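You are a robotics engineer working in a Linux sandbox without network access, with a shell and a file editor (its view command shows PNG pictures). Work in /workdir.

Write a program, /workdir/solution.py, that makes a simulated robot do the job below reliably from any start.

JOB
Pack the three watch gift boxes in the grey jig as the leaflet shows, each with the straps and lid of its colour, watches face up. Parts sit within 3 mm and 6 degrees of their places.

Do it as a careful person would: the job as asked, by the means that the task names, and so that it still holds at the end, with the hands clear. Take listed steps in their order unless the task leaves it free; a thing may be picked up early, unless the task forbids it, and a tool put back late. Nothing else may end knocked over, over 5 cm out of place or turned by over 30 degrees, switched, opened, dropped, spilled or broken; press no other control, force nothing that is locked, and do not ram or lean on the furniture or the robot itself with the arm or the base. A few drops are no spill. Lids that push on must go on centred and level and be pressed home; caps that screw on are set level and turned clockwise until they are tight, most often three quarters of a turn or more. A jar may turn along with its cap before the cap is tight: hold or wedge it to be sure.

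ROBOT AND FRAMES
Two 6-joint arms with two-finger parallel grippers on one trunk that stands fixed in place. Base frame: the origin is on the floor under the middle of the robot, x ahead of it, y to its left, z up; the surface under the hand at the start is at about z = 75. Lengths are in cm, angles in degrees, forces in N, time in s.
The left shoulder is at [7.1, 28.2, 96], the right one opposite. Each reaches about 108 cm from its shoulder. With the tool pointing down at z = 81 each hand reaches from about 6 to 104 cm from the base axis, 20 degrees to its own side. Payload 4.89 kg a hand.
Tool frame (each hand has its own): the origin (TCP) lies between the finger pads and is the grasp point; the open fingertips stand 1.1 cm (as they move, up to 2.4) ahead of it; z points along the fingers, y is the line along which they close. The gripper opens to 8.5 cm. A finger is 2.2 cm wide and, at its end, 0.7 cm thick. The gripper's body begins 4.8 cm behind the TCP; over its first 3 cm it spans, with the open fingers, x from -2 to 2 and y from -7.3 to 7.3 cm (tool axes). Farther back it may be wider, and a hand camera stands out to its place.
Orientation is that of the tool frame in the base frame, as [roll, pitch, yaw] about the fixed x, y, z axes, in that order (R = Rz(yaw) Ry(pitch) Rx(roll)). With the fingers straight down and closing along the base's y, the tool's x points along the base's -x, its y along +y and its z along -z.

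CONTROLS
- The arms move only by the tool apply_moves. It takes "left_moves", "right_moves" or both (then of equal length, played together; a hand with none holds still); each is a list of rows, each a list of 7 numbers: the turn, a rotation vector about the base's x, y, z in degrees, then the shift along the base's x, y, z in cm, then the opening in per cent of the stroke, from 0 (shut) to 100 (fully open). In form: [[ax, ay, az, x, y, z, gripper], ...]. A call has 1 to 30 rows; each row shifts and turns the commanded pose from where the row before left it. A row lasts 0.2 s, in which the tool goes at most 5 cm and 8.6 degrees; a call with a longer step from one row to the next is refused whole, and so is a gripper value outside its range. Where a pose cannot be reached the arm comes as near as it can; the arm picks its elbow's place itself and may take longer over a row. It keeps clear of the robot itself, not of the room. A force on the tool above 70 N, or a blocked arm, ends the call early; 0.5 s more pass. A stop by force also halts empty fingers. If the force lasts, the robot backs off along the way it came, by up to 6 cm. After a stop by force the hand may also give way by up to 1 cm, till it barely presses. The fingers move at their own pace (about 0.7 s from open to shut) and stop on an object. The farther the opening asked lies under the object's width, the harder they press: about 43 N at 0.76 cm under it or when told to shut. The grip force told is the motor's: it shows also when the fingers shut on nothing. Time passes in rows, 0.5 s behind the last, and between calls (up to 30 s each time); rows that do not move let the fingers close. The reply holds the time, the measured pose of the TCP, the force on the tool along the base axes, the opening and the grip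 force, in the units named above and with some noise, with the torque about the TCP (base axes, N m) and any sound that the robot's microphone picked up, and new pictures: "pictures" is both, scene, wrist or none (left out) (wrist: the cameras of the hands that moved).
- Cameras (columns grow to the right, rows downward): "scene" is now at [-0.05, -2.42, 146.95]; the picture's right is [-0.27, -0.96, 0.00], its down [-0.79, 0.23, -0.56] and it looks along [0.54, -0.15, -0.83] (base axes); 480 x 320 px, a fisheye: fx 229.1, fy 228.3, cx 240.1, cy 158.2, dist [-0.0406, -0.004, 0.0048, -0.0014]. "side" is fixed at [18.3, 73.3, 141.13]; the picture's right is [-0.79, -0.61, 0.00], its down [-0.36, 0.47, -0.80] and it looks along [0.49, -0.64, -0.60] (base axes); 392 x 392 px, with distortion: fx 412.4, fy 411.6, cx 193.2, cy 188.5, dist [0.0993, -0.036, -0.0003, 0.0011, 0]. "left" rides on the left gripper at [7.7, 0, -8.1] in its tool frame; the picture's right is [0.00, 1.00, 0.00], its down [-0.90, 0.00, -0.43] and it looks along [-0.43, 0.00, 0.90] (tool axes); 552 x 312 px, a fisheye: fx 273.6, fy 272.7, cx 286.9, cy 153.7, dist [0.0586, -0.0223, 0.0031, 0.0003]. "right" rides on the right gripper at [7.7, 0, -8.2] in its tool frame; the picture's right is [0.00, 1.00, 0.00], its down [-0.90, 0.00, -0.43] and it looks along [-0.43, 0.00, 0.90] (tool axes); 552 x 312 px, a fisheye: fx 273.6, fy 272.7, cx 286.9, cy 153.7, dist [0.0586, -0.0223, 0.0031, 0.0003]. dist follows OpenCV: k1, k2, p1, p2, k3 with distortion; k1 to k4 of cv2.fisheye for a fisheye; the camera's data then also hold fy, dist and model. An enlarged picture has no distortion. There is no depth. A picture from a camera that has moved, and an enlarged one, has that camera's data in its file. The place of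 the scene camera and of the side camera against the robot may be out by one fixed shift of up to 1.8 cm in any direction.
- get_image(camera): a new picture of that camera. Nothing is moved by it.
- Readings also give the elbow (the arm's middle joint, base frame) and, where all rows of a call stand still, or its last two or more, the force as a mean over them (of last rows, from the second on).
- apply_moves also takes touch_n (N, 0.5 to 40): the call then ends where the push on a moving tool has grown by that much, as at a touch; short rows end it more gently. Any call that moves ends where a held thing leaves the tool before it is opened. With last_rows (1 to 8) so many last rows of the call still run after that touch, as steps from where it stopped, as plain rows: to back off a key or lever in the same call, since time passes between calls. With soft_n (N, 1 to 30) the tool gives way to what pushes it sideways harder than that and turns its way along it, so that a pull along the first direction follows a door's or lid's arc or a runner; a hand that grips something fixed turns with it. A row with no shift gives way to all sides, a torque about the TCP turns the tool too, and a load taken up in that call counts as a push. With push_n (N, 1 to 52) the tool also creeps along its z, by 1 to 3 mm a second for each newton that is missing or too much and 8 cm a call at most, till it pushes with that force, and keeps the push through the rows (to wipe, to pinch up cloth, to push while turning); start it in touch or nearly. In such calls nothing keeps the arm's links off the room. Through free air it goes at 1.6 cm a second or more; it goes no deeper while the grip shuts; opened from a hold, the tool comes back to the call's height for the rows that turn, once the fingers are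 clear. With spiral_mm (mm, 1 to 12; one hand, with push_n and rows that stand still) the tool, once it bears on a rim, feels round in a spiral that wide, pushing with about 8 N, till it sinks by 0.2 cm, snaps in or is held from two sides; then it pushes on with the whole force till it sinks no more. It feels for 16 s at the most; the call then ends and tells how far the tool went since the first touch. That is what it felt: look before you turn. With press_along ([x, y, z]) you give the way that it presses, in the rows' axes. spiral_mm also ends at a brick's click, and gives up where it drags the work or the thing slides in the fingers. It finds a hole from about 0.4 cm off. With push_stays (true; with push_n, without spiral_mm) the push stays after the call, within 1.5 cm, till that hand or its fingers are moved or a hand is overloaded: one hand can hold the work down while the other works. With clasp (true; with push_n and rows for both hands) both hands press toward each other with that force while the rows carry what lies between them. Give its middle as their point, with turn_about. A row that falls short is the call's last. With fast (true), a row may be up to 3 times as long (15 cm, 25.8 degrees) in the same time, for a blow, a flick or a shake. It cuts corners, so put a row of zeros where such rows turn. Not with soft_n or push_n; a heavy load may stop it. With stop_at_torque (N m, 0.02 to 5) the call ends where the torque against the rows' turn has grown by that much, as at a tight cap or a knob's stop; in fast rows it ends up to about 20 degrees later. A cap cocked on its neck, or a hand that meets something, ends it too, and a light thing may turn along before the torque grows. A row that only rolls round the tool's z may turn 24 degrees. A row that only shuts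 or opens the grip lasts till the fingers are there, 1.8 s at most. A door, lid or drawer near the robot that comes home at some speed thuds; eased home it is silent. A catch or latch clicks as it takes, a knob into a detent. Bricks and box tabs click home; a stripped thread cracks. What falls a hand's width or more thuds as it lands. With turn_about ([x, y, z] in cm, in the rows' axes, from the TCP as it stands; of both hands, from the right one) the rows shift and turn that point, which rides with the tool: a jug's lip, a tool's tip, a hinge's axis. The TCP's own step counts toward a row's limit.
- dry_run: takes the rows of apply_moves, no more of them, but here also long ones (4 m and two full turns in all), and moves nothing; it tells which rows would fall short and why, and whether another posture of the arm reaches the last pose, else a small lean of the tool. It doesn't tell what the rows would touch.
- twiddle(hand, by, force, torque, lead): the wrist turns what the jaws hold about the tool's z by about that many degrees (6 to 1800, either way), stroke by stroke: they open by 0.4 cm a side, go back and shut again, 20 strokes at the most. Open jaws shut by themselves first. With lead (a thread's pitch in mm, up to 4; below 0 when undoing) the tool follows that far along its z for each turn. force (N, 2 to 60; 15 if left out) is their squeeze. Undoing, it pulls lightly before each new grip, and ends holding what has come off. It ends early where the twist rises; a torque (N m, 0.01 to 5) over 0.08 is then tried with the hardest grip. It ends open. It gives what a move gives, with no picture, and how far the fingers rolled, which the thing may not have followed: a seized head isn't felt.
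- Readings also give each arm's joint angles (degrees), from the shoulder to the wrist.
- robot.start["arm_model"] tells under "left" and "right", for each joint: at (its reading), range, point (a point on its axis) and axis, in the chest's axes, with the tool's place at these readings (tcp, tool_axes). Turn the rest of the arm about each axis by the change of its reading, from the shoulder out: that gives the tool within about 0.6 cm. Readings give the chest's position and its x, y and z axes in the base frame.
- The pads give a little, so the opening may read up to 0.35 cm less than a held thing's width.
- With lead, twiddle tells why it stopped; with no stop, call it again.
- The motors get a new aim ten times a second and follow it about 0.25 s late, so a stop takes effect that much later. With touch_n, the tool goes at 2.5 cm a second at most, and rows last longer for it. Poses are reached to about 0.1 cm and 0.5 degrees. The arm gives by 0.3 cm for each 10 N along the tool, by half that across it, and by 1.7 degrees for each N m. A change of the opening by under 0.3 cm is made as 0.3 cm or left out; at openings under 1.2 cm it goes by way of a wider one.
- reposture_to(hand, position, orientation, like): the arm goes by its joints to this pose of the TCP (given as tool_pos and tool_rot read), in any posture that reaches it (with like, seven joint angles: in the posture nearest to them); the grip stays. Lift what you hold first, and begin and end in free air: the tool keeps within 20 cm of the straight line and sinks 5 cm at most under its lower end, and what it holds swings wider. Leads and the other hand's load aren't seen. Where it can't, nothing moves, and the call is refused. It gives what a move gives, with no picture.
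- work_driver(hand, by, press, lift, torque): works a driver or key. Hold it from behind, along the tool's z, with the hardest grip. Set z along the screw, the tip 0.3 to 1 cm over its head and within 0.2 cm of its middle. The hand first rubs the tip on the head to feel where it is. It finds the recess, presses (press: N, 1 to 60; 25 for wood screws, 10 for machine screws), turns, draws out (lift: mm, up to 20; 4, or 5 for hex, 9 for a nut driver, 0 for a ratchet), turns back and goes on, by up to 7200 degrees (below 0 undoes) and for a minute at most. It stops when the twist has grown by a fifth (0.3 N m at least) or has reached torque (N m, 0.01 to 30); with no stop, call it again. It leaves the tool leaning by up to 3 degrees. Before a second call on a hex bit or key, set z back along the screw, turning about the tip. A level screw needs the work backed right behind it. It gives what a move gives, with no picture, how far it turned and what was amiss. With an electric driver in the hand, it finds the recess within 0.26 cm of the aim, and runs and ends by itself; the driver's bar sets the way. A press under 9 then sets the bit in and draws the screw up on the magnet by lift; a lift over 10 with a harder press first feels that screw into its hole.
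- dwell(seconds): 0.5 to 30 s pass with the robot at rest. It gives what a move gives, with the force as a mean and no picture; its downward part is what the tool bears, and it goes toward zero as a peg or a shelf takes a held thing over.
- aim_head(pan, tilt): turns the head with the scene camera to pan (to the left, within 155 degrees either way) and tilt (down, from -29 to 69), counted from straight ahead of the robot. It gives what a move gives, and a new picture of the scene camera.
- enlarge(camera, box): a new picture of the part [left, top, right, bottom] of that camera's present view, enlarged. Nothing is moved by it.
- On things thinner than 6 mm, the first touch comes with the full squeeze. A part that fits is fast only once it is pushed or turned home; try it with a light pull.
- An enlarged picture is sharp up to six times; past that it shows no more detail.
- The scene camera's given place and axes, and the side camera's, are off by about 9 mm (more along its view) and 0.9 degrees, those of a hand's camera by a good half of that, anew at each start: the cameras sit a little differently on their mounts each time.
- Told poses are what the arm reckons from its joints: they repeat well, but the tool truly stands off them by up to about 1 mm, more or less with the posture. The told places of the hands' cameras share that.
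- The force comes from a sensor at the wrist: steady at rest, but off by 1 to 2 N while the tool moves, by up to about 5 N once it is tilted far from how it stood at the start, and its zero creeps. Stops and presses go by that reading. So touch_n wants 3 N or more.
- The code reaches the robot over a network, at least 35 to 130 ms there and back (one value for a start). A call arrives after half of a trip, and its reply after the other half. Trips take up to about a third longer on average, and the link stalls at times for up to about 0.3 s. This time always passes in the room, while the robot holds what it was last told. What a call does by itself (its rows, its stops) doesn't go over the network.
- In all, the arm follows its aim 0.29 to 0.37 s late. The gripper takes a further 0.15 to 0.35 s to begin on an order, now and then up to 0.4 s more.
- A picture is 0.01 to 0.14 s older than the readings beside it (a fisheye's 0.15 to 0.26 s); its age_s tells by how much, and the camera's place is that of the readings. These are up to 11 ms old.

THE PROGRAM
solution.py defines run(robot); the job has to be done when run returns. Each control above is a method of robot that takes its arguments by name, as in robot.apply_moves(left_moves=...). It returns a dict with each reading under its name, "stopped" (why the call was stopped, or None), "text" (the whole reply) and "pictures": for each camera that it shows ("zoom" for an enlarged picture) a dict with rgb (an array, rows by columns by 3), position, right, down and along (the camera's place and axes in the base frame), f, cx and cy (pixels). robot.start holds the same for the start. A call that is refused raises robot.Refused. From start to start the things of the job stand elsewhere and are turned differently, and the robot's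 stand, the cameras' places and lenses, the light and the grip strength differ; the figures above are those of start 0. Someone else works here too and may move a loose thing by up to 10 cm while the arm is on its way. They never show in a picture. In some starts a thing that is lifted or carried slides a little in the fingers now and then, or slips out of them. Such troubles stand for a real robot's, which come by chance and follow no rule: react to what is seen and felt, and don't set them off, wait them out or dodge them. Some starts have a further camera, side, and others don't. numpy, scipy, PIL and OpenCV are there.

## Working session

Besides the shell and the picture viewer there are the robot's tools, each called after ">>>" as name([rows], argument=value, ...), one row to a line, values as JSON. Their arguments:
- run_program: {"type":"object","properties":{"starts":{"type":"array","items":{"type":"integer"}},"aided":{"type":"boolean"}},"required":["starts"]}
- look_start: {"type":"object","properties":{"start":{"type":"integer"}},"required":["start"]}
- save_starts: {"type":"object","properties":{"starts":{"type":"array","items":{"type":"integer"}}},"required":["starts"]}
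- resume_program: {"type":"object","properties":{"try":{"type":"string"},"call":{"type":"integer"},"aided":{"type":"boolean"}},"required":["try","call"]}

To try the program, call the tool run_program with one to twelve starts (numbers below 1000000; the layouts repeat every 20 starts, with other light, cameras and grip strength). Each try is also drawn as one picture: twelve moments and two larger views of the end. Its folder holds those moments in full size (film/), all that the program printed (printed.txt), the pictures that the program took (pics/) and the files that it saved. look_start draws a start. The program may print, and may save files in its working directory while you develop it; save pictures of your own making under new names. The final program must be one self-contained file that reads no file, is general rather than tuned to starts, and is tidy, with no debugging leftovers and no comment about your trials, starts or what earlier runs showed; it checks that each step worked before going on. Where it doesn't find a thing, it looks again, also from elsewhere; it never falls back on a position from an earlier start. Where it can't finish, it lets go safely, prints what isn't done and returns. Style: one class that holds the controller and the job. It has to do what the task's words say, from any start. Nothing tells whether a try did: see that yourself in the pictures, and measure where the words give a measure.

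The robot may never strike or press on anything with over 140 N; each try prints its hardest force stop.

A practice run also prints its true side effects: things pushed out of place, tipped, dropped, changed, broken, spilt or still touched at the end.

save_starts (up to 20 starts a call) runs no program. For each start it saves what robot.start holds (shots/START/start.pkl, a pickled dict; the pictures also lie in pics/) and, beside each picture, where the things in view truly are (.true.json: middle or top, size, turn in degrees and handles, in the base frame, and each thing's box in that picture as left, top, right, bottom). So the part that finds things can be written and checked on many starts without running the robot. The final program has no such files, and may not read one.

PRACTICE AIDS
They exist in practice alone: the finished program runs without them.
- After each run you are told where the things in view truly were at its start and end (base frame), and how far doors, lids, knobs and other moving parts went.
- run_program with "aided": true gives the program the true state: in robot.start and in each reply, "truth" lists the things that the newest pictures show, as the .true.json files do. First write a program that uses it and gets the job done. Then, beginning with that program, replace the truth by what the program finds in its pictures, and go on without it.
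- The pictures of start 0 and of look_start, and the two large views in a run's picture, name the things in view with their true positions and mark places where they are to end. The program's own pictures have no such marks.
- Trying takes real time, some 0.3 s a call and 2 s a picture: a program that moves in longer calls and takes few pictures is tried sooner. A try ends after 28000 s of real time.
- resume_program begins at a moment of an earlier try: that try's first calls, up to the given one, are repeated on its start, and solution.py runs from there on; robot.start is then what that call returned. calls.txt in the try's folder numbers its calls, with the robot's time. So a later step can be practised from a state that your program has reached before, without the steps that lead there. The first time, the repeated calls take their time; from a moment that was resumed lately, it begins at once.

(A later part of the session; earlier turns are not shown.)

```bash
cd /workdir && cat part_find.py
```

```text
# ---------------------------------------------------------------- finding things

def top_view(views, names, z, middle, half_size, cell):
    """The materials on a level square as seen from above, and a last layer that tells which cells show."""
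    steps = np.arange(-half_size, half_size + cell / 2, cell)
    points = corners(middle[0] + steps, middle[1] + steps, (z,)).reshape(len(steps), len(steps), 3)
    total, weight = np.zeros(points.shape[:2] + (len(names),), np.float32), np.zeros(points.shape[:2], np.float32)
    for view in views:
        sight = view.camera[:3, 3] - points
        steep = shows(view, points) * (sight[..., 2] / np.linalg.norm(sight, axis=2)) ** 12
        amounts = materials(view, points)
        total += np.stack([amounts[name] for name in names], -1) * steep[..., None]
        weight += steep
    layers = np.dstack([total / np.maximum(weight, 1e-9)[..., None], weight > 0]).astype(np.float32)
    return SimpleNamespace(layers=layers, points=points, cell=cell)


def rectangles(top, inner, border, yaws):
    """For each yaw: the layers' means inside a rectangle at each cell and in a border round it."""
    size = len(top.layers)
    inner = np.array([2 * int(side / top.cell / 2) + 1 for side in inner[::-1]])
    outer = inner + 2 * int(border / top.cell)
    for yaw in yaws:
        turn = cv2.getRotationMatrix2D(((size - 1) / 2,) * 2, -yaw, 1.0)
        turned = cv2.warpAffine(top.layers, turn, (size, size))
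        inside, both = (cv2.boxFilter(turned, -1, tuple(k), normalize=False, borderType=cv2.BORDER_CONSTANT)
                        for k in (inner, outer))
        means = inside / inner.prod(), (both - inside) / (outer.prod() - inner.prod())
        yield yaw, *(cv2.warpAffine(m, turn, (size, size), flags=cv2.WARP_INVERSE_MAP | cv2.INTER_LINEAR) for m in means)


def peaks(scores_by_yaw, points, span, least):
    """The peaks in layers of scores, given for each yaw, as (layer, x, y, yaw), best first."""
    best = turns = None
    for yaw, scores in scores_by_yaw:
        if best is None:
            best, turns = scores, np.full(scores.shape, float(yaw))
        turns[scores > best] = yaw
        best = np.maximum(best, scores)
    cells = np.argwhere((best == maximum_filter(best, (span, span, 1))) & (best > least))
    return [(k, *points[i, j, :2], turns[i, j, k]) for i, j, k in sorted(cells, key=lambda cell: -best[tuple(cell)])]


def best_rectangles(top, inner, border, yaws, rate, least):
    """The peaks of rate(inside, border), which gives some layers of scores."""
    scores = ((yaw, rate(inside, around)) for yaw, inside, around in rectangles(top, inner, border, yaws))
    return peaks(scores, top.points, int(min(inner) / top.cell), least)


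def best_outlines(view, shape, floor, middle, radius, yaws, least):
    """The peaks of how well the picture's edges run along those on the top of a shape that lies at this height."""
    cell = 0.2 if shape.length > 5 else 0.13
    steps = np.arange(-radius - shape.length / 2, radius + shape.length / 2, cell)
    points = corners(middle[0] + steps, middle[1] + steps, (floor + shape.height,)).reshape(len(steps), len(steps), 3)
    blur = 0.5 * cell * pixels_per_cm(view, points[len(steps) // 2])
    image = sample(cv2.GaussianBlur(np.sqrt(view.rgb + np.float32(20)), (0, 0), blur), project(view, points))
    along_x, along_y = np.gradient(cv2.GaussianBlur(image, (0, 0), 1.0), axis=(0, 1))
    field = ((along_x + 1j * along_y) ** 2).sum(2) * shows(view, points)
    field /= np.abs(field) + 0.05
    used = (shape.above[:, 2] == 1) & (shape.below[:, 2] == -1) | (shape.points[:, 2] == shape.rim)
    half = int(np.hypot(shape.length, shape.width) / 2 / cell) + 1

    def scores(yaw):
        kernel = np.zeros((2 * half + 1,) * 2, np.complex64)
        cells = np.rint(carry(pose(yaw=yaw), shape.points[used])[:, :2] / cell).astype(int) + half
        np.add.at(kernel, tuple(cells.T), -(carry(pose(yaw=yaw), shape.tangents[used]) @ (1, 1j, 0)) ** 2 / used.sum())
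        return sum(cv2.filter2D(part(field).copy(), -1, part(kernel).copy()) for part in (np.real, np.imag))[..., None]

    return peaks(((yaw, scores(yaw)) for yaw in yaws), points, int(0.7 * shape.width / cell), least)


def find_fixtures(views):
    """The rough poses of the jig and of the leaflet behind it, or None."""
    top = top_view(views, ['green'], TABLE_Z + 0.3, (68, 0), 60, 0.4)

    def like_jig(inside, around):
        return around[..., :1] - 2 * inside[..., :1] - (1 - inside[..., 1:])

    def like_leaflet(inside, around):
        return around[..., :1] / np.maximum(around[..., 1:], 0.5) - 2 * inside[..., :1] - (inside[..., 1:] < 0.5)

    for _, x, y, yaw in best_rectangles(top, (15.4, 28.9), 2.0, range(-30, 31, 2), like_jig, 0.45)[:1]:
        jig = pose(x, y, TABLE_Z, yaw) @ pose(PLATE_SHIFT)
        for _, x, y, yaw in best_rectangles(top, (5.0, 42.0), 1.6, range(-30, 31, 2), like_leaflet, 0.2):
            if 9 < x - jig[0, 3] < 32 and abs(y - jig[1, 3]) < 25:
                return jig, pose(x, y, TABLE_Z, yaw) @ pose(-2.5)
    return None


def leaflet_block(leaflet):
    points = np.vstack([corners((0, 1.35 * LEAFLET_LEAN), (-LEAFLET_HALF_WIDTH, LEAFLET_HALF_WIDTH), (0,)),
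                        corners((LEAFLET_LEAN,), (-LEAFLET_HALF_WIDTH, LEAFLET_HALF_WIDTH), (LEAFLET_HEIGHT,))])
    return carry(leaflet, points)


def ways_round(kind):
    """The turns that leave a part's outline much as it is, but not its face."""
    return {'straps': (0, 180), 'inlay': (0, 180), 'watch': (0, 180, 90, 270)}.get(kind, (0,))


def examine(view, kinds, guess):
    """Which of these kinds of part lies flat about here, and exactly how.  None if none of them fits."""
    parts = []
    for kind in kinds:
        shape = SHAPES[kind]
        ranges = (1.2, 1.2, 0, 9, 0, 0) if shape.length > 5 else (0.6, 0.6, 0, 15 * (kind == 'watch'), 0, 0)
        spread = (0.3, 0.3, 0.15, 5 * (kind != 'charger'), 0, 0)
        for turn in ways_round(kind):
            if has_colour(view, kind, guess @ pose(yaw=turn), 0.7):
                parts.append(judge(view, kind, *locate(shape, [view], guess @ pose(yaw=turn), spread, ranges, tries=1)))
        if any(part and part.score > 1.4 for part in parts):
            break
    return max(filter(None, parts), key=lambda part: part.score, default=None)


def has_colour(view, kind, where, leniency=1.0):
    """Whether the top at this pose shows a colour that such a part has."""
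    def amount(material):
        return share(view, SHAPES[kind], where, material) / leniency

    if kind == 'watch':
        return amount('neutral') + amount('blue') > 0.8
    if kind == 'charger':
        return amount('white') > 0.7
    return tint(view, SHAPES[kind], where) in (('brown',) if kind == 'inlay' else COLOURS)


def judge(view, kind, where, support):
    """The part with a score, if the picture bears out its colour, edges and pattern at this pose."""
    shape = SHAPES[kind]
    if support < (0.45 if kind == 'bottom' else 0.25) or shows(view, carry(where, shape.face[::5, ::5])).mean() < 0.85:
        return None
    if kind == 'bottom':
        logo = pattern_match(view, SHAPES['lid'], where @ pose(z=shape.height - SHAPES['lid'].height))
        match = 0.7 - max(logo, 0) - 0.5 * share(view, shape, where, 'white')
    else:
        match = pattern_match(view, shape, where)
    if kind == 'watch':
        match = min(match, pattern_match(view, WATCH_CYAN, where, (-1, 0.5, 0.5))) + 0.1
    if kind == 'charger':
        match = max(match, support)
    if match < 0.5 or share(view, shape, where, 'green') > 0.12 or not has_colour(view, kind, where):
        return None
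    return SimpleNamespace(kind=kind, colour=tint(view, shape, where) if kind in COLOURED else None, pose=where,
                           score=support + match, support=support, match=match, flat=True)


def find_parts(view, middle, radius, floor):
    """The parts that show whole in this picture, within radius of a point and lying flat at this height."""
    top = top_view([view], ('neutral', 'pink', 'blue', 'brown'), floor + 1.5, middle, radius + 7, 0.25)

    def long_part(inside, around):
        contrast = inside - around - (1 - around[..., 4:])
        pale = np.maximum(contrast[..., :1], 0) * np.float32([0, 1, 1, 1])
        return (contrast[..., :4] + pale) * (inside[..., :4] > 0.2)

    guesses = [(('inlay', 'lid', 'straps', 'bottom'), x, y, yaw)
               for _, x, y, yaw in best_rectangles(top, (11.8, 5.2), 1.0, range(0, 180, 6), long_part, 0.4)]
    for kind, yaws in (('charger', (0,)), ('watch', range(0, 180, 12))):
        guesses += [((kind,), x, y, yaw)
                    for _, x, y, yaw in best_outlines(view, SHAPES[kind], floor, middle, radius, yaws, 0.3)[:12]]
    parts = []
    for kinds, x, y, yaw in guesses:
        if np.hypot(x - middle[0], y - middle[1]) < radius and not any(covers(part, (x, y)) for part in parts):
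            parts += filter(None, [examine(view, kinds, pose(x, y, floor, yaw))])
    return parts


def find_stray(views, kind, colour, middle, radius, floor):
    return []


def distance_to(part, points):
    """How far points lie outside a part's outline, seen from above."""
    shape = SHAPES[part.kind]
    local = (np.asarray(points)[..., :2] - part.pose[:2, 3]) @ part.pose[:2, :2]
    return outline_distance(local[..., 0], local[..., 1], shape.length / 2, shape.width / 2, shape.radius)


def covers(part, point):
    return distance_to(part, point) < 0
```

```bash
cd /workdir && cat part_ctrl.py
```

```text
# ---------------------------------------------------------------- the arms

ARM_BASE_X, ARM_BASE_Y, SHOULDER_Z = 6.0, 42.0, 96.0
ARM_LENGTH, WRIST_HEIGHT, WRIST_BACK, WRIST_ASIDE = 81.4, 24.2, 10.0, 13.4
EASY_STRETCH, FULL_STRETCH = 0.975, 0.995
SIDE = {'left': 1, 'right': -1}


def wrap(angle):
    return (angle + 180) % 360 - 180


def arm_heading(hand, where):
    """The yaw of the plane in which the arm bends when its hand is at this pose."""
    x, y = carry(where, (0, 0, WRIST_HEIGHT))[:2] - (ARM_BASE_X, SIDE[hand] * ARM_BASE_Y)
    return np.degrees(np.arctan2(y, x) + SIDE[hand] * np.arcsin(min(WRIST_ASIDE / np.hypot(x, y), 1)))


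def stretch(hand, where):
    """The share of the arm's length that this pose takes."""
    plane = pose(ARM_BASE_X, SIDE[hand] * ARM_BASE_Y, SHOULDER_Z, arm_heading(hand, where))
    local = np.linalg.inv(plane) @ where
    wrist, up = carry(local, (0, 0, WRIST_HEIGHT))[[0, 2]], local[[0, 2], 2]
    return np.linalg.norm(wrist + WRIST_BACK * np.array([-up[1], up[0]]) / np.linalg.norm(up)) / ARM_LENGTH


def unwound(hand, where):
    """The pose's coordinates, with the yaw that the wrist can turn to without winding up."""
    values, heading = coordinates(where), arm_heading(hand, where)
    values[3] = heading + wrap(values[3] - heading)
    return values


def reachable(hand, where):
    return stretch(hand, where) < FULL_STRETCH and abs(unwound(hand, where)[3] - arm_heading(hand, where)) < 171


def drawn_in(hand, where):
    """The pose, shifted toward the arm's base as far as it takes to keep the elbow bent."""
    way = np.array([ARM_BASE_X, SIDE[hand] * ARM_BASE_Y]) - where[:2, 3]
    while stretch(hand, where) > EASY_STRETCH + 0.008:
        where = pose(*0.3 * way / np.linalg.norm(way)) @ where
    return where


def raised(where, height):
    return pose(z=height) @ where


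def whole(values, step):
    return np.rint(values / step) * step


def finger_points(gap):
    """Points on the outside of the fingers and their links, in the hand's frame."""
    inner, tip = gap / 2, -tip_reach(gap)
    rings = ((1.1, 0.0, 0.75, 0.0), (1.1, 0.0, 1.2, 1.8), (1.6, 0.3, 2.4, 3.6), (2.2, 0.0, 3.3, 5.6))
    points = np.vstack([corners(np.linspace(-half, half, 3), (inner + near, inner + far), (tip + up,))
                        for half, near, far, up in rings])
    return np.vstack([points, points * (1, -1, 1)])


def hand_points(gap):
    """Points on the outside of the fingers, the gripper, its camera and the wrist, in the hand's frame."""
    parts = [finger_points(gap), corners((-2.2, 2.2), np.linspace(-4, 4, 5), (4.5,)),
             corners(np.linspace(-10.5, -4.5, 5), (-2.6, 0, 2.6), (5.5, 11))]
    angles = np.radians(np.arange(0, 360, 20))
    parts += [np.c_[radius * np.cos(angles), radius * np.sin(angles), np.full(len(angles), z)]
              for radius, z in ((4.2, 7.5), (5.0, 14), (6.0, 19), (6.0, 26))]
    return np.vstack(parts)


def clearance(points, things):
    """How far points stay off all these things, given as (shape, pose); below zero if one lies inside."""
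    least = np.inf
    for shape, where in things:
        x, y, z = ((points - where[:3, 3]) @ where[:3, :3]).T
        aside = outline_distance(x - shape.middle, y, shape.length / 2, shape.width / 2, shape.radius)
        least = min(least, np.maximum(aside, z - shape.height).min())
    return least


# ---------------------------------------------------------------- the job

# seat: the height of the packed part over the jig's plate.  rim: that of what lies under the fingertips then.
# depth: how far the fingertips reach down the part's side.  fall: how far it may drop into its seat.
# on: the part that takes it.  along: its place there.  turns: the ways in which it may lie.
STEPS = {kind: SimpleNamespace(**dict(zip(('seat', 'rim', 'depth', 'fall', 'on', 'along', 'turns'), values)))
         for kind, values in {
    'bottom': (0.0, 0.55, 1.15, 0.3, None, 0.0, (0, 180)),
    'straps': (0.15, 1.9, 0.5, 1.6, 'bottom', 0.0, (0,)),
    'inlay': (1.15, 1.9, 1.05, 0.45, 'bottom', 0.0, (0,)),
    'watch': (2.75, 3.15, 0.7, 0.25, 'inlay', POCKETS['watch'][0], (0,)),
    'charger': (2.75, 3.15, 0.55, 0.25, 'inlay', POCKETS['charger'][0], range(0, 360, 15)),
    'lid': (1.9, 1.9, 1.5, 0.4, 'inlay', 0.0, (0, 180))}.items()}
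SHIFT_STEP, TURN_STEP = 0.1, 0.5
SQUEEZE = 0.35
TOUCH = 4.0
HOVER = 7.0
ATTEMPTS = 12
PROBES = ((0, 0), (0, 0), (0.08, 0), (-0.08, 0), (0, 0.08), (0, -0.08))


class Packer:
    """Drives the two arms and packs the boxes."""

    def __init__(self, robot):
        np.set_printoptions(suppress=True, linewidth=200)  #DBG
        self.robot = robot
        self.reading = robot.start
        self.opening = {hand: STROKE for hand in HANDS}
        self.lens = {hand: robot.start['pictures'][hand] for hand in HANDS}
        self.mount = {hand: np.linalg.inv(self.where(hand)) @ self.camera_of(self.lens[hand]) for hand in HANDS}
        self.correction = {hand: np.eye(4) for hand in HANDS}
        self.gain = {hand: np.ones(3, np.float32) for hand in HANDS}
        self.focus = {hand: 1.0 for hand in HANDS}
        self.jig = {}
        self.leaflet = None
        self.floor = TABLE_Z
        self.active = None
        self.held = None
        self.loose = []
        self.nests = []
        self.free_places = []
        self.refusals = []

    # ------------------------------------------------------------ moving

    def where(self, hand):
        matrix = pose(*self.reading[hand + '_tool_pos'], *self.reading[hand + '_tool_rot'][::-1])
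        matrix[:3, :3] = matrix[:3, :3] @ TOOL_TO_HAND
        return matrix

    def move(self, hand, goals, speed=4.5, rest=0, **options):
        """Goes straight from goal to goal, at about speed cm a row.  False if the arm didn't get there."""
        here = self.where(hand)
        track = [unwound(hand, here)]
        for goal in goals:
            start, change = track[-1], unwound(hand, goal) - track[-1]
            count = int(np.ceil(max(np.linalg.norm(change[:3]) / speed, np.abs(change[3:]).sum() / 7.6, 0.5)))
            paces = np.array([0.4] + [1.0] * count + [0.4] if count > 1 and speed > 1 else [1.0] * count)
            track += [start + change * part for part in np.cumsum(paces) / paces.sum()]
        rows, places = [], []
        for values in track[1:] + track[-1:] * rest:
            goal = pose(*values)
            turn = whole(Rotation.from_matrix(goal[:3, :3] @ here[:3, :3].T).as_rotvec(degrees=True), TURN_STEP)
            shift = whole(goal[:3, 3] - here[:3, 3], SHIFT_STEP)
            here[:3, :3] = Rotation.from_rotvec(turn, degrees=True).as_matrix() @ here[:3, :3]
            here[:3, 3] += shift
            rows.append(np.round([*turn, *shift, 100 * self.opening[hand] / STROKE], 3).tolist())
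            places.append(here[:3, 3].copy())
        for first in range(0, len(rows), 30):
            self.reading = self.robot.apply_moves(**{hand + '_moves': rows[first:first + 30]}, **options)
            if self.reading['stopped']:
                if 'as much as was asked' not in self.reading['stopped']: print('   STOP', self.reading['stopped'], self.reading[hand + '_tool_pos'], self.reading[hand + '_finger_gap'], self.reading[hand + '_grip_force'], self.reading['t'])  #DBG
                return False
            if np.linalg.norm(self.where(hand)[:3, 3] - places[:first + 30][-1]) > 0.6:
                print('   SHORT', hand, places[:first + 30][-1], self.reading[hand + '_tool_pos'], self.reading['text'][-300:])  #DBG
                return False
        return True

    def settle(self, hand, goal):
        """Takes out what is left of the way to a pose that has just been moved to."""
        if np.abs(self.where(hand)[:2, 3] - goal[:2, 3]).max() < 0.6 * SHIFT_STEP:
            return True
        return self.move(hand, [goal], rest=1)

    def holding(self, hand):
        return self.reading[hand + '_grip_force'] > 1.5

    def set_opening(self, hand, gap):
        self.opening[hand] = min(gap, STROKE)
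        row = [0, 0, 0, 0, 0, 0, 100 * self.opening[hand] / STROKE]
        self.reading = self.robot.apply_moves(**{hand + '_moves': [row] * 3})

    def leaflet_gap(self, where, gap, load=()):
        """How far the hand at this pose, and the points of its load, stay off the leaflet."""
        if self.leaflet is None:
            return np.inf
        points = np.vstack([hand_points(gap), np.reshape(load, (-1, 3))])
        x, y, z = carry(np.linalg.inv(self.leaflet) @ where, points).T
        front = (z * LEAFLET_LEAN - x * LEAFLET_HEIGHT) / np.hypot(LEAFLET_LEAN, LEAFLET_HEIGHT)
        return np.max([front, np.abs(y) - LEAFLET_HALF_WIDTH, z - LEAFLET_HEIGHT], 0).min()

    def load_points(self):
        return carry(self.held.grip, SHAPES[self.held.kind].points[::4]) if self.held else np.zeros((0, 3))

    def packed_things(self, hand, nests):
        """The parts in these nests and the jig under them, as (shape, pose), from the top down."""
        return [(SHAPES[kind], self.jig[hand] @ nest.packed[kind])
                for nest in nests for kind in reversed(nest.packed)] + [(JIG, self.jig[hand])]

    def things(self, hand, but=None):
        """All that is known to lie on the table, as (shape, pose)."""
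        loose = [(SHAPES[part.kind], part.pose) for part in self.loose if part is not but]
        return loose + self.packed_things(hand, self.nests) if self.nests else []

    def travel_height(self, hand):
        """The lowest height of the TCP at which the hand and its load pass over all the parts."""
        top = max([self.floor + SHAPES['lid'].height] + [carry(where, shape.points)[:, 2].max()
                                                         for shape, where in self.things(hand)])
        return top + max([tip_reach(self.opening[hand]) + 0.5, *-self.load_points()[:, 2]]) + 1.6

    def travel(self, hand, goal):
        """Goes up, across and down to a pose, round the leaflet if that is in the way."""
        self.take_turn(hand)
        start, end = unwound(hand, self.where(hand)), unwound(hand, goal)
        up, over = start.copy(), end.copy()
        up[2], over[2] = np.maximum((start[2], end[2]), self.travel_height(hand))
        up, over = (unwound(hand, drawn_in(hand, pose(*values))) if stretch(hand, pose(*values)) > FULL_STRETCH else values
                    for values in (up, over))
        gaps = [self.leaflet_gap(pose(*values), self.opening[hand], self.load_points())
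                for values in np.linspace(up, over, 30)]
        stops = [up, over, end]
        if min(gaps) < min(gaps[0] - 0.2, gaps[-1] - 0.2, 2.5):
            safe = carry(self.leaflet, corners((-13,), (-30, 30), (0,)))[:, 0].min()
            stops[1:1] = [np.r_[min(values[0], safe), values[1:]] for values in (up, over)]
        stops = [b for a, b in zip([start] + stops, stops) if np.abs(b - a).max() > 0.05] or [end]
        return self.move(hand, [pose(*values) for values in stops], speed=3.5 if self.held else 4.7, rest=1)

    def take_turn(self, hand):
        """Gets the other arm out of the way before this one works."""
        if self.active not in (None, hand):
            self.park(self.active)
        self.active = hand

    def park(self, hand):
        self.active = hand
        if not any(self.travel(hand, pose(48, SIDE[hand] * 48, 98)) for _ in range(3)):
            raise RuntimeError('the %s arm could not be drawn back' % hand)
        self.active = None

    # ------------------------------------------------------------ looking

    @staticmethod
    def camera_of(picture):
        matrix = pose(*picture['position'])
        matrix[:3, :3] = Rotation.from_matrix(np.c_[picture['right'], picture['down'], picture['along']]).as_matrix()
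        return matrix

    def look(self, hand, points=None):
        """An enlarged picture from the hand's camera: of the square that holds these points, or the largest."""
        lens = self.lens[hand]
        height, width = lens['rgb'].shape[:2]
        middle, half = np.array([lens['cx'], height / 2]), height / 2
        if points is not None:
            local = carry(np.linalg.inv(self.where(hand) @ self.mount[hand] @ self.correction[hand]), points)
            aside = np.linalg.norm(local[:, :2], axis=1, keepdims=True) + 1e-9
            angle = np.arctan2(aside, local[:, 2:])
            pixels = local[:, :2] / aside * angle * (1 + lens['dist'][0] * angle ** 2) * lens['f'] + (lens['cx'], lens['cy'])
            middle, half = (pixels.min(0) + pixels.max(0)) / 2, np.clip(np.ptp(pixels, axis=0).max() / 2 + 8, 50, half)
        middle = np.clip(middle, half, (width - half, height - half))
        picture = self.robot.enlarge(camera=hand, box=[int(v) for v in (*(middle - half), *(middle + half))])
        self.dbg_truth = picture.get('truth')  #DBG
        picture = picture['pictures']['zoom']
        rgb = np.asarray(picture['rgb'], np.uint8)
        where = self.camera_of(picture) @ np.linalg.inv(self.mount[hand])
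        where[:3, 3] = self.reading[hand + '_tool_pos']
        view = SimpleNamespace(rgb=rgb, smooth=cv2.GaussianBlur(rgb, (0, 0), 1.0), name=hand, hand=where,
                               told=where @ self.mount[hand], told_f=picture['f'], gap=self.reading[hand + '_finger_gap'],
                               centre=np.array([picture['cx'], picture['cy']]) - 0.25)
        self.register(view)
        self.dbg_view(view)  #DBG
        return view

    def register(self, view):
        """Gives a picture its corrected camera and colours, and marks what the fingers and the leaflet hide."""
        view.gain, view.f = self.gain[view.name], view.told_f * self.focus[view.name]
        view.camera = view.told @ self.correction[view.name]
        fingers = [carry(view.hand, block) for block in finger_blocks(view.gap)]
        calibrated = not np.allclose(self.correction[view.name], np.eye(4))
        hidden = cover(view, fingers, 0.12 if calibrated else 0.6)
        if self.leaflet is not None and calibrated:
            block = leaflet_block(self.leaflet)
            if (carry(np.linalg.inv(view.camera), block)[:, 2] > 2).all():
                hidden |= cover(view, [block])
        hidden[:3] = hidden[-3:] = hidden[:, :3] = hidden[:, -3:] = True
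        view.clear = np.uint8(255) * ~hidden

    def hand_for(self, point):
        if self.active and abs(point[1]) < 8 and stretch(self.active, pose(point[0], point[1], 86)) < 0.9:
            return self.active
        return 'left' if point[1] > 0 else 'right'

    def look_down_at(self, point, height, yaw=0.0):
        """A wide picture of the table round a point, from this height or, near the leaflet, from higher up."""
        hand = self.hand_for(point)
        goal = pose(point[0], point[1], height, yaw) @ pose(5.5 - 0.14 * (height + 9 - self.floor), pitch=12)
        while self.leaflet_gap(drawn_in(hand, goal), STROKE) < 3:
            goal = pose(x=-1) @ goal
        self.opening[hand] = STROKE
        self.travel(hand, drawn_in(hand, goal))
< truncated lines 295-576 >
...n False

    def measure(self, hand, part, spread):
        """Refines the pose of a loose part from close by."""
        shape = SHAPES[part.kind]
        view = self.look(hand, carry(part.pose @ np.diag([1.1, 1.1, 1, 1]), solid(part.kind)))
        if part.flat:
            view = without(view, [carry(where, other.points) for other, where in self.things(hand, but=part)
                                  if np.linalg.norm(where[:2, 3] - part.pose[:2, 3]) < 12 and other.height > 1.5])
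        return locate(shape, [view], part.pose, spread, np.array(spread) * (2, 2, 0, 2, 0, 0))

    def search_round(self, kind, colour, place, thorough):
        """Looks for a part that has got away near a place; if thorough, also for one that lies askew or on others."""
        known = [(shape, where) for shape, where in self.things(self.active) if shape is SHAPES[kind]]

        def newcomers(parts):
            return [part for part in parts if (part.kind, part.colour) == (kind, colour)
                    and all(np.linalg.norm(where[:3, 3] - part.pose[:3, 3]) > 0.8 for _, where in known)]

        views = [self.look_down_at(place, self.floor + 19)]
        found = newcomers(self.note_parts(views))
        if thorough and not found:
            views += [self.look_down_at(place + (0, side), self.floor + 15) for side in (-5, 5)]
            found = newcomers(self.note_parts(views[1:]))
            if not found:
                found = newcomers(find_stray(views, kind, colour, place, 12, self.floor))[:1]
                self.loose += found
        print('   round', [(coordinates(p.pose).round(1).tolist(), round(p.score, 2)) for p in found])  #DBG
        return min(found, key=lambda part: np.linalg.norm(part.pose[:2, 3] - place), default=None)

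    # ------------------------------------------------------------ packing

    def base_of(self, hand, nest, kind):
        """The pose of the part, or of the nest, that takes this kind of part."""
        on = STEPS[kind].on
        return self.jig[hand] @ (nest.packed[on] if on else nest.place)

    def seat_of(self, hand, nest, kind, base=None):
        """Where a part of this kind belongs."""
        x, y, _, yaw, _, _ = coordinates(self.base_of(hand, nest, kind) if base is None else base)
        return pose(x, y, self.jig[hand][2, 3] + PLATE_HEIGHT + STEPS[kind].seat, yaw) @ pose(STEPS[kind].along)

    def hand_pose_for(self, hand, seat):
        """The hand's pose that puts the held part in its seat, turned the handiest of the ways it may lie."""
        poses = [seat @ pose(yaw=turn) @ np.linalg.inv(self.held.grip) for turn in STEPS[self.held.kind].turns]
        return min(poses, key=lambda where: abs(coordinates(where)[3]) + 1000 * (not reachable(hand, where)))

    def follow_slide(self, view):
        """Measures how the held part sits in the fingers now.  False if the picture doesn't tell."""
        shape, expected = SHAPES[self.held.kind], view.hand @ self.held.grip
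        turning = self.held.kind != 'charger'
        where, support = locate(shape, [view], expected, (0.05, 0.05, 0.03, 0.5 * turning, 0, 0))
        slid, slid_support = max((locate(shape, [view], expected, (0.5, 0.1, 0.4, turning, 5, 0.5), ranges)
                                  for ranges in (None, (0.5, 0, 0.5, 0, 5, 0), (1.5, 0, 1.0, 0, 15, 0))),
                                 key=lambda fit: fit[1])
        print('   held', offset(expected, where).round(2)[[0, 1, 3]], round(support, 2), 'slid' if slid_support > support + 0.05 else 'or', offset(expected, slid).round(2), round(slid_support, 2), self.reading[view.name + '_grip_force'])  #DBG
        if slid_support > support + 0.05:
            where, support = slid, slid_support
        self.held.grip = np.linalg.inv(view.hand) @ where
        return support > 0.3

    def aim(self, hand, nest):
        """From just over the nest, measures the held part and what takes it.  Returns the seat, or None."""
        kind = self.held.kind
        shape, on = SHAPES[kind], STEPS[kind].on
        seat = self.seat_of(hand, nest, kind)
        goal = self.hand_pose_for(hand, seat)
        ahead = carry(np.linalg.inv(goal), seat[:3, 3])[0]
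        goal = pose(*goal[:3, 3], coordinates(goal)[3]) @ pose(np.clip(ahead + 3.2, 0, 5) if shape.length > 5 and on else 0)
        if not (self.travel(hand, drawn_in(hand, raised(goal, self.travel_height(hand) + 0.1 - goal[2, 3])))
                and self.holding(hand)):
            return None
        base = self.base_of(hand, nest, kind)
        landmark = solid(on) if on else corners((TAG_X - 1.5, 0), (-4, 4), (0,))
        view = self.look(hand, np.vstack([carry(self.where(hand) @ self.held.grip, solid(kind)), carry(base, landmark)]))
        if not self.follow_slide(view):
            return None
        others = self.packed_things(hand, [other for other in self.nests if other is not nest])[:-1]
        view = without(view, [carry(where, thing.points) for thing, where in others + [(shape, view.hand @ self.held.grip)]])
        layers = self.packed_things(hand, [nest])
        fine, support = locate(stack_shape(view, layers, base), [view], base, (0.2, 0.2, 0, 0.2, 0, 0), (0.5, 0.5, 0, 0, 0, 0))
        print('   base', offset(base, fine).round(2)[[0, 1, 3]], round(support, 2), end='')  #DBG
        if on:
            change = fine @ np.linalg.inv(base)
            over = [carry(change @ where, thing.points) for thing, where in layers if where[2, 3] > base[2, 3] + 0.01]
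            fine = locate(SHAPES[on], [without(view, over)], fine, (0.03, 0.03, 0, 0.2, 0, 0), None, SHAPES[on].height - 0.1)[0]
        print('', offset(base, fine).round(2)[[0, 1, 3]])  #DBG
        if support > 0.3:
            base = fine
        return self.seat_of(hand, nest, kind, base)

    def put_in(self, hand, nest):
        """Lowers the held part into its place, feeling round a little if it catches.  False if it didn't go in."""
        kind = self.held.kind
        step = STEPS[kind]
        plate = self.jig[hand][2, 3] + PLATE_HEIGHT
        entry = max([step.rim] + [where[2, 3] - PLATE_HEIGHT + SHAPES[other].height for other, where in nest.packed.items()
                                  if kind == 'lid']) - step.seat
        self.move(hand, [raised(self.where(hand), 1.0)], speed=0.5)
        for probe in PROBES:
            seat = self.aim(hand, nest) if self.holding(hand) else None
            if seat is None:
                return False
            goal = self.hand_pose_for(hand, seat @ pose(*probe))
            tips = carry(goal, finger_points(SHAPES[kind].width))[:, 2].min()
            short = max(plate + step.rim + 0.03 - tips, 0)
            if short > step.fall or goal[2, 2] < np.cos(np.radians(30)):
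                return False
            above = raised(goal, entry + 0.4)
            if not (self.move(hand, [raised(above, 0.6), above], speed=1.5) and self.settle(hand, above)):
                continue
            self.move(hand, [raised(goal, short or -0.25)], speed=0.2 if step.fall > 1 else 0.1, touch_n=TOUCH)
            print('   down', offset(goal, self.where(hand)).round(2), 'short', round(short, 2), bool(self.reading['stopped']), self.reading[hand + '_ft_force'], self.reading[hand + '_grip_force'])  #DBG
            if self.where(hand)[2, 3] - goal[2, 3] < max(short + 0.1, 0.22):
                return True
            self.move(hand, [above], speed=0.5)
        return False

    def put_back(self, hand):
        """Sets the held part down on a place of the table that has become free."""
        x, y, z, yaw, pitch, roll = coordinates(self.held.grip)
        grip, points = pose(x, y, z, yaw, np.clip(pitch, -15, 15), roll), SHAPES[self.held.kind].points
        here = self.where(hand)

        def cost(goal):
            room = clearance(carry(goal, np.vstack([carry(grip, points), finger_points(STROKE - 2)])), self.things(hand))
            return (100 * max(1 - room, 0) + 100 * max(2 - self.leaflet_gap(goal, STROKE), 0)
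                    + 1000 * (stretch(hand, raised(goal, HOVER)) > 0.97 or not reachable(hand, goal))
                    + np.linalg.norm(goal[:2, 3] - here[:2, 3]) + 0.1 * abs(offset(here, goal)[3]))

        goal = min((place @ pose(yaw=turn) @ np.linalg.inv(grip) for place in self.free_places for turn in (0, 180)), key=cost)
        print('   put back at', goal[:3, 3].round(1))  #DBG
        if self.travel(hand, raised(goal, 3)):
            self.move(hand, [raised(goal, -0.6)], speed=0.2, touch_n=TOUCH)

    def release(self, hand):
        """Lets go and lifts the hand.  Returns where the part was last."""
        place = (self.where(hand) @ self.held.grip)[:2, 3]
        self.set_opening(hand, SHAPES[self.held.kind].width + 0.9)
        self.held = None
        self.move(hand, [self.where(hand) @ pose(z=2.5)], speed=0.9)
        return place

    def inspect(self, hand, nest, kind):
        """Measures a part that lies in or about its seat, and notes it as packed if it sits right.  None if it isn't there."""
        shape, step = SHAPES[kind], STEPS[kind]
        seat = self.seat_of(hand, nest, kind)
        self.opening[hand] = STROKE
        views = []
        for shift in ((3, 0),) if shape.length > 5 else ((0, -3), (0, 3)):
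            height = max(shape.height + HOVER, self.travel_height(hand) - seat[2, 3])
            self.travel(hand, drawn_in(hand, seat @ pose(*shift, height)))
            views.append(self.look(hand, carry(seat @ np.diag([1.25, 1.5, 1, 1]), solid(kind))))
        turning, lowest = kind != 'charger', np.clip(step.rim - step.seat, 0.1, shape.height - 0.1)
        level, level_support = locate(shape, views, seat, (0.1, 0.1, 0.1, turning, 0.5, 0.5), (0.2, 0.2, 0, 2 * turning, 0, 0), lowest)
        where, support = locate(shape, views, seat, (0.3, 0.3, 0.3, 3 * turning, 4, 4), (0.7, 0.7, 0.6, 5 * turning, 0, 0), lowest)
        print('   level', offset(seat, level).round(2), round(level_support, 2), 'free', offset(seat, where).round(2), round(support, 2))  #DBG
        if support < level_support + 0.03:
            where, support = level, level_support
        part = judge(views[0], kind, where, support)
        miss = offset(seat, where)
        print('   inspect', miss.round(2), round(support, 2), part and round(part.match, 2))  #DBG
        if part is None or part.colour not in (None, nest.colour) or support < 0.45:
            return None
        part.flat = False
        tilt = (1.5, 3) if shape.length > 5 else (4, 4)
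        if np.hypot(*miss[:2]) < 0.23 and abs(miss[2]) < 0.22 and abs(miss[3]) < 4 and (np.abs(miss[4:]) < tilt).all():
            where = seat @ pose(miss[0], miss[1], 0, miss[3])
            if kind == 'straps':
                box, support = locate(SHAPES['bottom'], [without(views[0], [carry(where, shape.face[::10, ::10].reshape(-1, 3))])],
                                      self.base_of(hand, nest, kind), (0.1, 0.1, 0, 0.5, 0, 0), (0.25, 0.25, 0, 1, 0, 0), 1.7)
                print('   box', offset(self.base_of(hand, nest, kind), box).round(2)[[0, 1, 3]], round(support, 2))  #DBG
                if support > 0.4:
                    nest.packed['bottom'] = np.linalg.inv(self.jig[hand]) @ box
            nest.packed[kind] = np.linalg.inv(self.jig[hand]) @ where
        return part

    def slide_to_middle(self, hand, nest, part):
        """Draws a strap pack, which the fingers can't take hold of in its box, to the middle under the fingertips."""
        seat = self.seat_of(hand, nest, part.kind)
        self.opening[hand] = 1.5
        start = pose(*carry(part.pose, (0, 0, SHAPES[part.kind].height)), coordinates(seat)[3]) @ pose(z=tip_reach(1.5))
        self.travel(hand, raised(start, 1.5))
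        if not self.move(hand, [raised(start, -0.6)], speed=0.1, touch_n=TOUCH):
            self.move(hand, [pose(*seat[:2, 3] - part.pose[:2, 3]) @ self.where(hand)], speed=0.1, push_n=5)
        self.move(hand, [raised(start, 2.5)], speed=0.9)

    def trace(self, hand, nest, kind, colour, place):
        """Finds out what has become of a part that left the fingers at this place."""
        seat = self.seat_of(hand, nest, kind)
        part = self.inspect(hand, nest, kind) if np.linalg.norm(place - seat[:2, 3]) < 1.5 else None
        if part is None:
            part = self.search_round(kind, colour, place, thorough=True)
            if part and np.linalg.norm(part.pose[:3, 3] - seat[:3, 3]) < 0.7:
                self.forget(part)
                part = self.inspect(hand, nest, kind) or part
        for _ in range(3):
            if kind != 'straps' or kind in nest.packed or not part or np.abs(offset(seat, part.pose)[[0, 1, 3]] / (1.5, 1, 8)).max() > 1:
                break
            self.forget(part)
            self.slide_to_middle(hand, nest, part)
            part = self.inspect(hand, nest, kind)
        if part and kind not in nest.packed:
            self.forget(part)
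            self.loose.append(part)
            part.score += 1

    def pack(self, nest, kind):
        """Gets one part into its place.  False if that can't be done."""
        colour = nest.colour if kind in COLOURED else None
        for _ in range(ATTEMPTS):
            print(kind, nest.colour, self.reading['t'])  #DBG
            part = self.find(kind, colour)
            if part is None:
                return False
            if not self.pick(part, nest):
                continue
            hand = self.active
            if not self.put_in(hand, nest) and self.holding(hand):
                self.put_back(hand)
            self.trace(hand, nest, kind, colour, self.release(hand))
            if kind in nest.packed:
                return True
        return False

    def run(self):
        try:
            self.survey()
            for kind in STEPS:
                for nest in self.nests:
                    if not self.pack(nest, kind):
                        raise RuntimeError('the %s of the %s box could not be packed' % (kind, nest.colour))
            print('All three boxes are packed.')
        except (RuntimeError, self.robot.Refused) as trouble:
            print('Not done:', trouble)
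        if self.active:
            self.park(self.active)

    def dbg_view(self, view):  #DBG
        import pickle  #DBG
        self.dbg_n = getattr(self, 'dbg_n', 0) + 1  #DBG
        print('   [v%d]' % self.dbg_n, end='')  #DBG
        with open('views.pkl', 'ab') as f:  #DBG
            pickle.dump(dict(n=self.dbg_n, view={k: v for k, v in vars(view).items() if k not in ('rgb', 'smooth', 'clear')}, held=self.held, jig=self.jig, leaflet=self.leaflet, nests=self.nests, gain=self.gain, focus=self.focus, correction=self.correction, loose=self.loose, t=self.reading['t'], truth=self.dbg_truth), f)  #DBG


def print(*a, **k):  #DBG
    import builtins  #DBG
    with open('log.txt', 'a') as f:  #DBG
        builtins.print(*a, **k, file=f)  #DBG
    if str(a[0]).startswith(('Not done', 'All three')): builtins.print(*a)  #DBG


def run(robot):
    Packer(robot).run()
```

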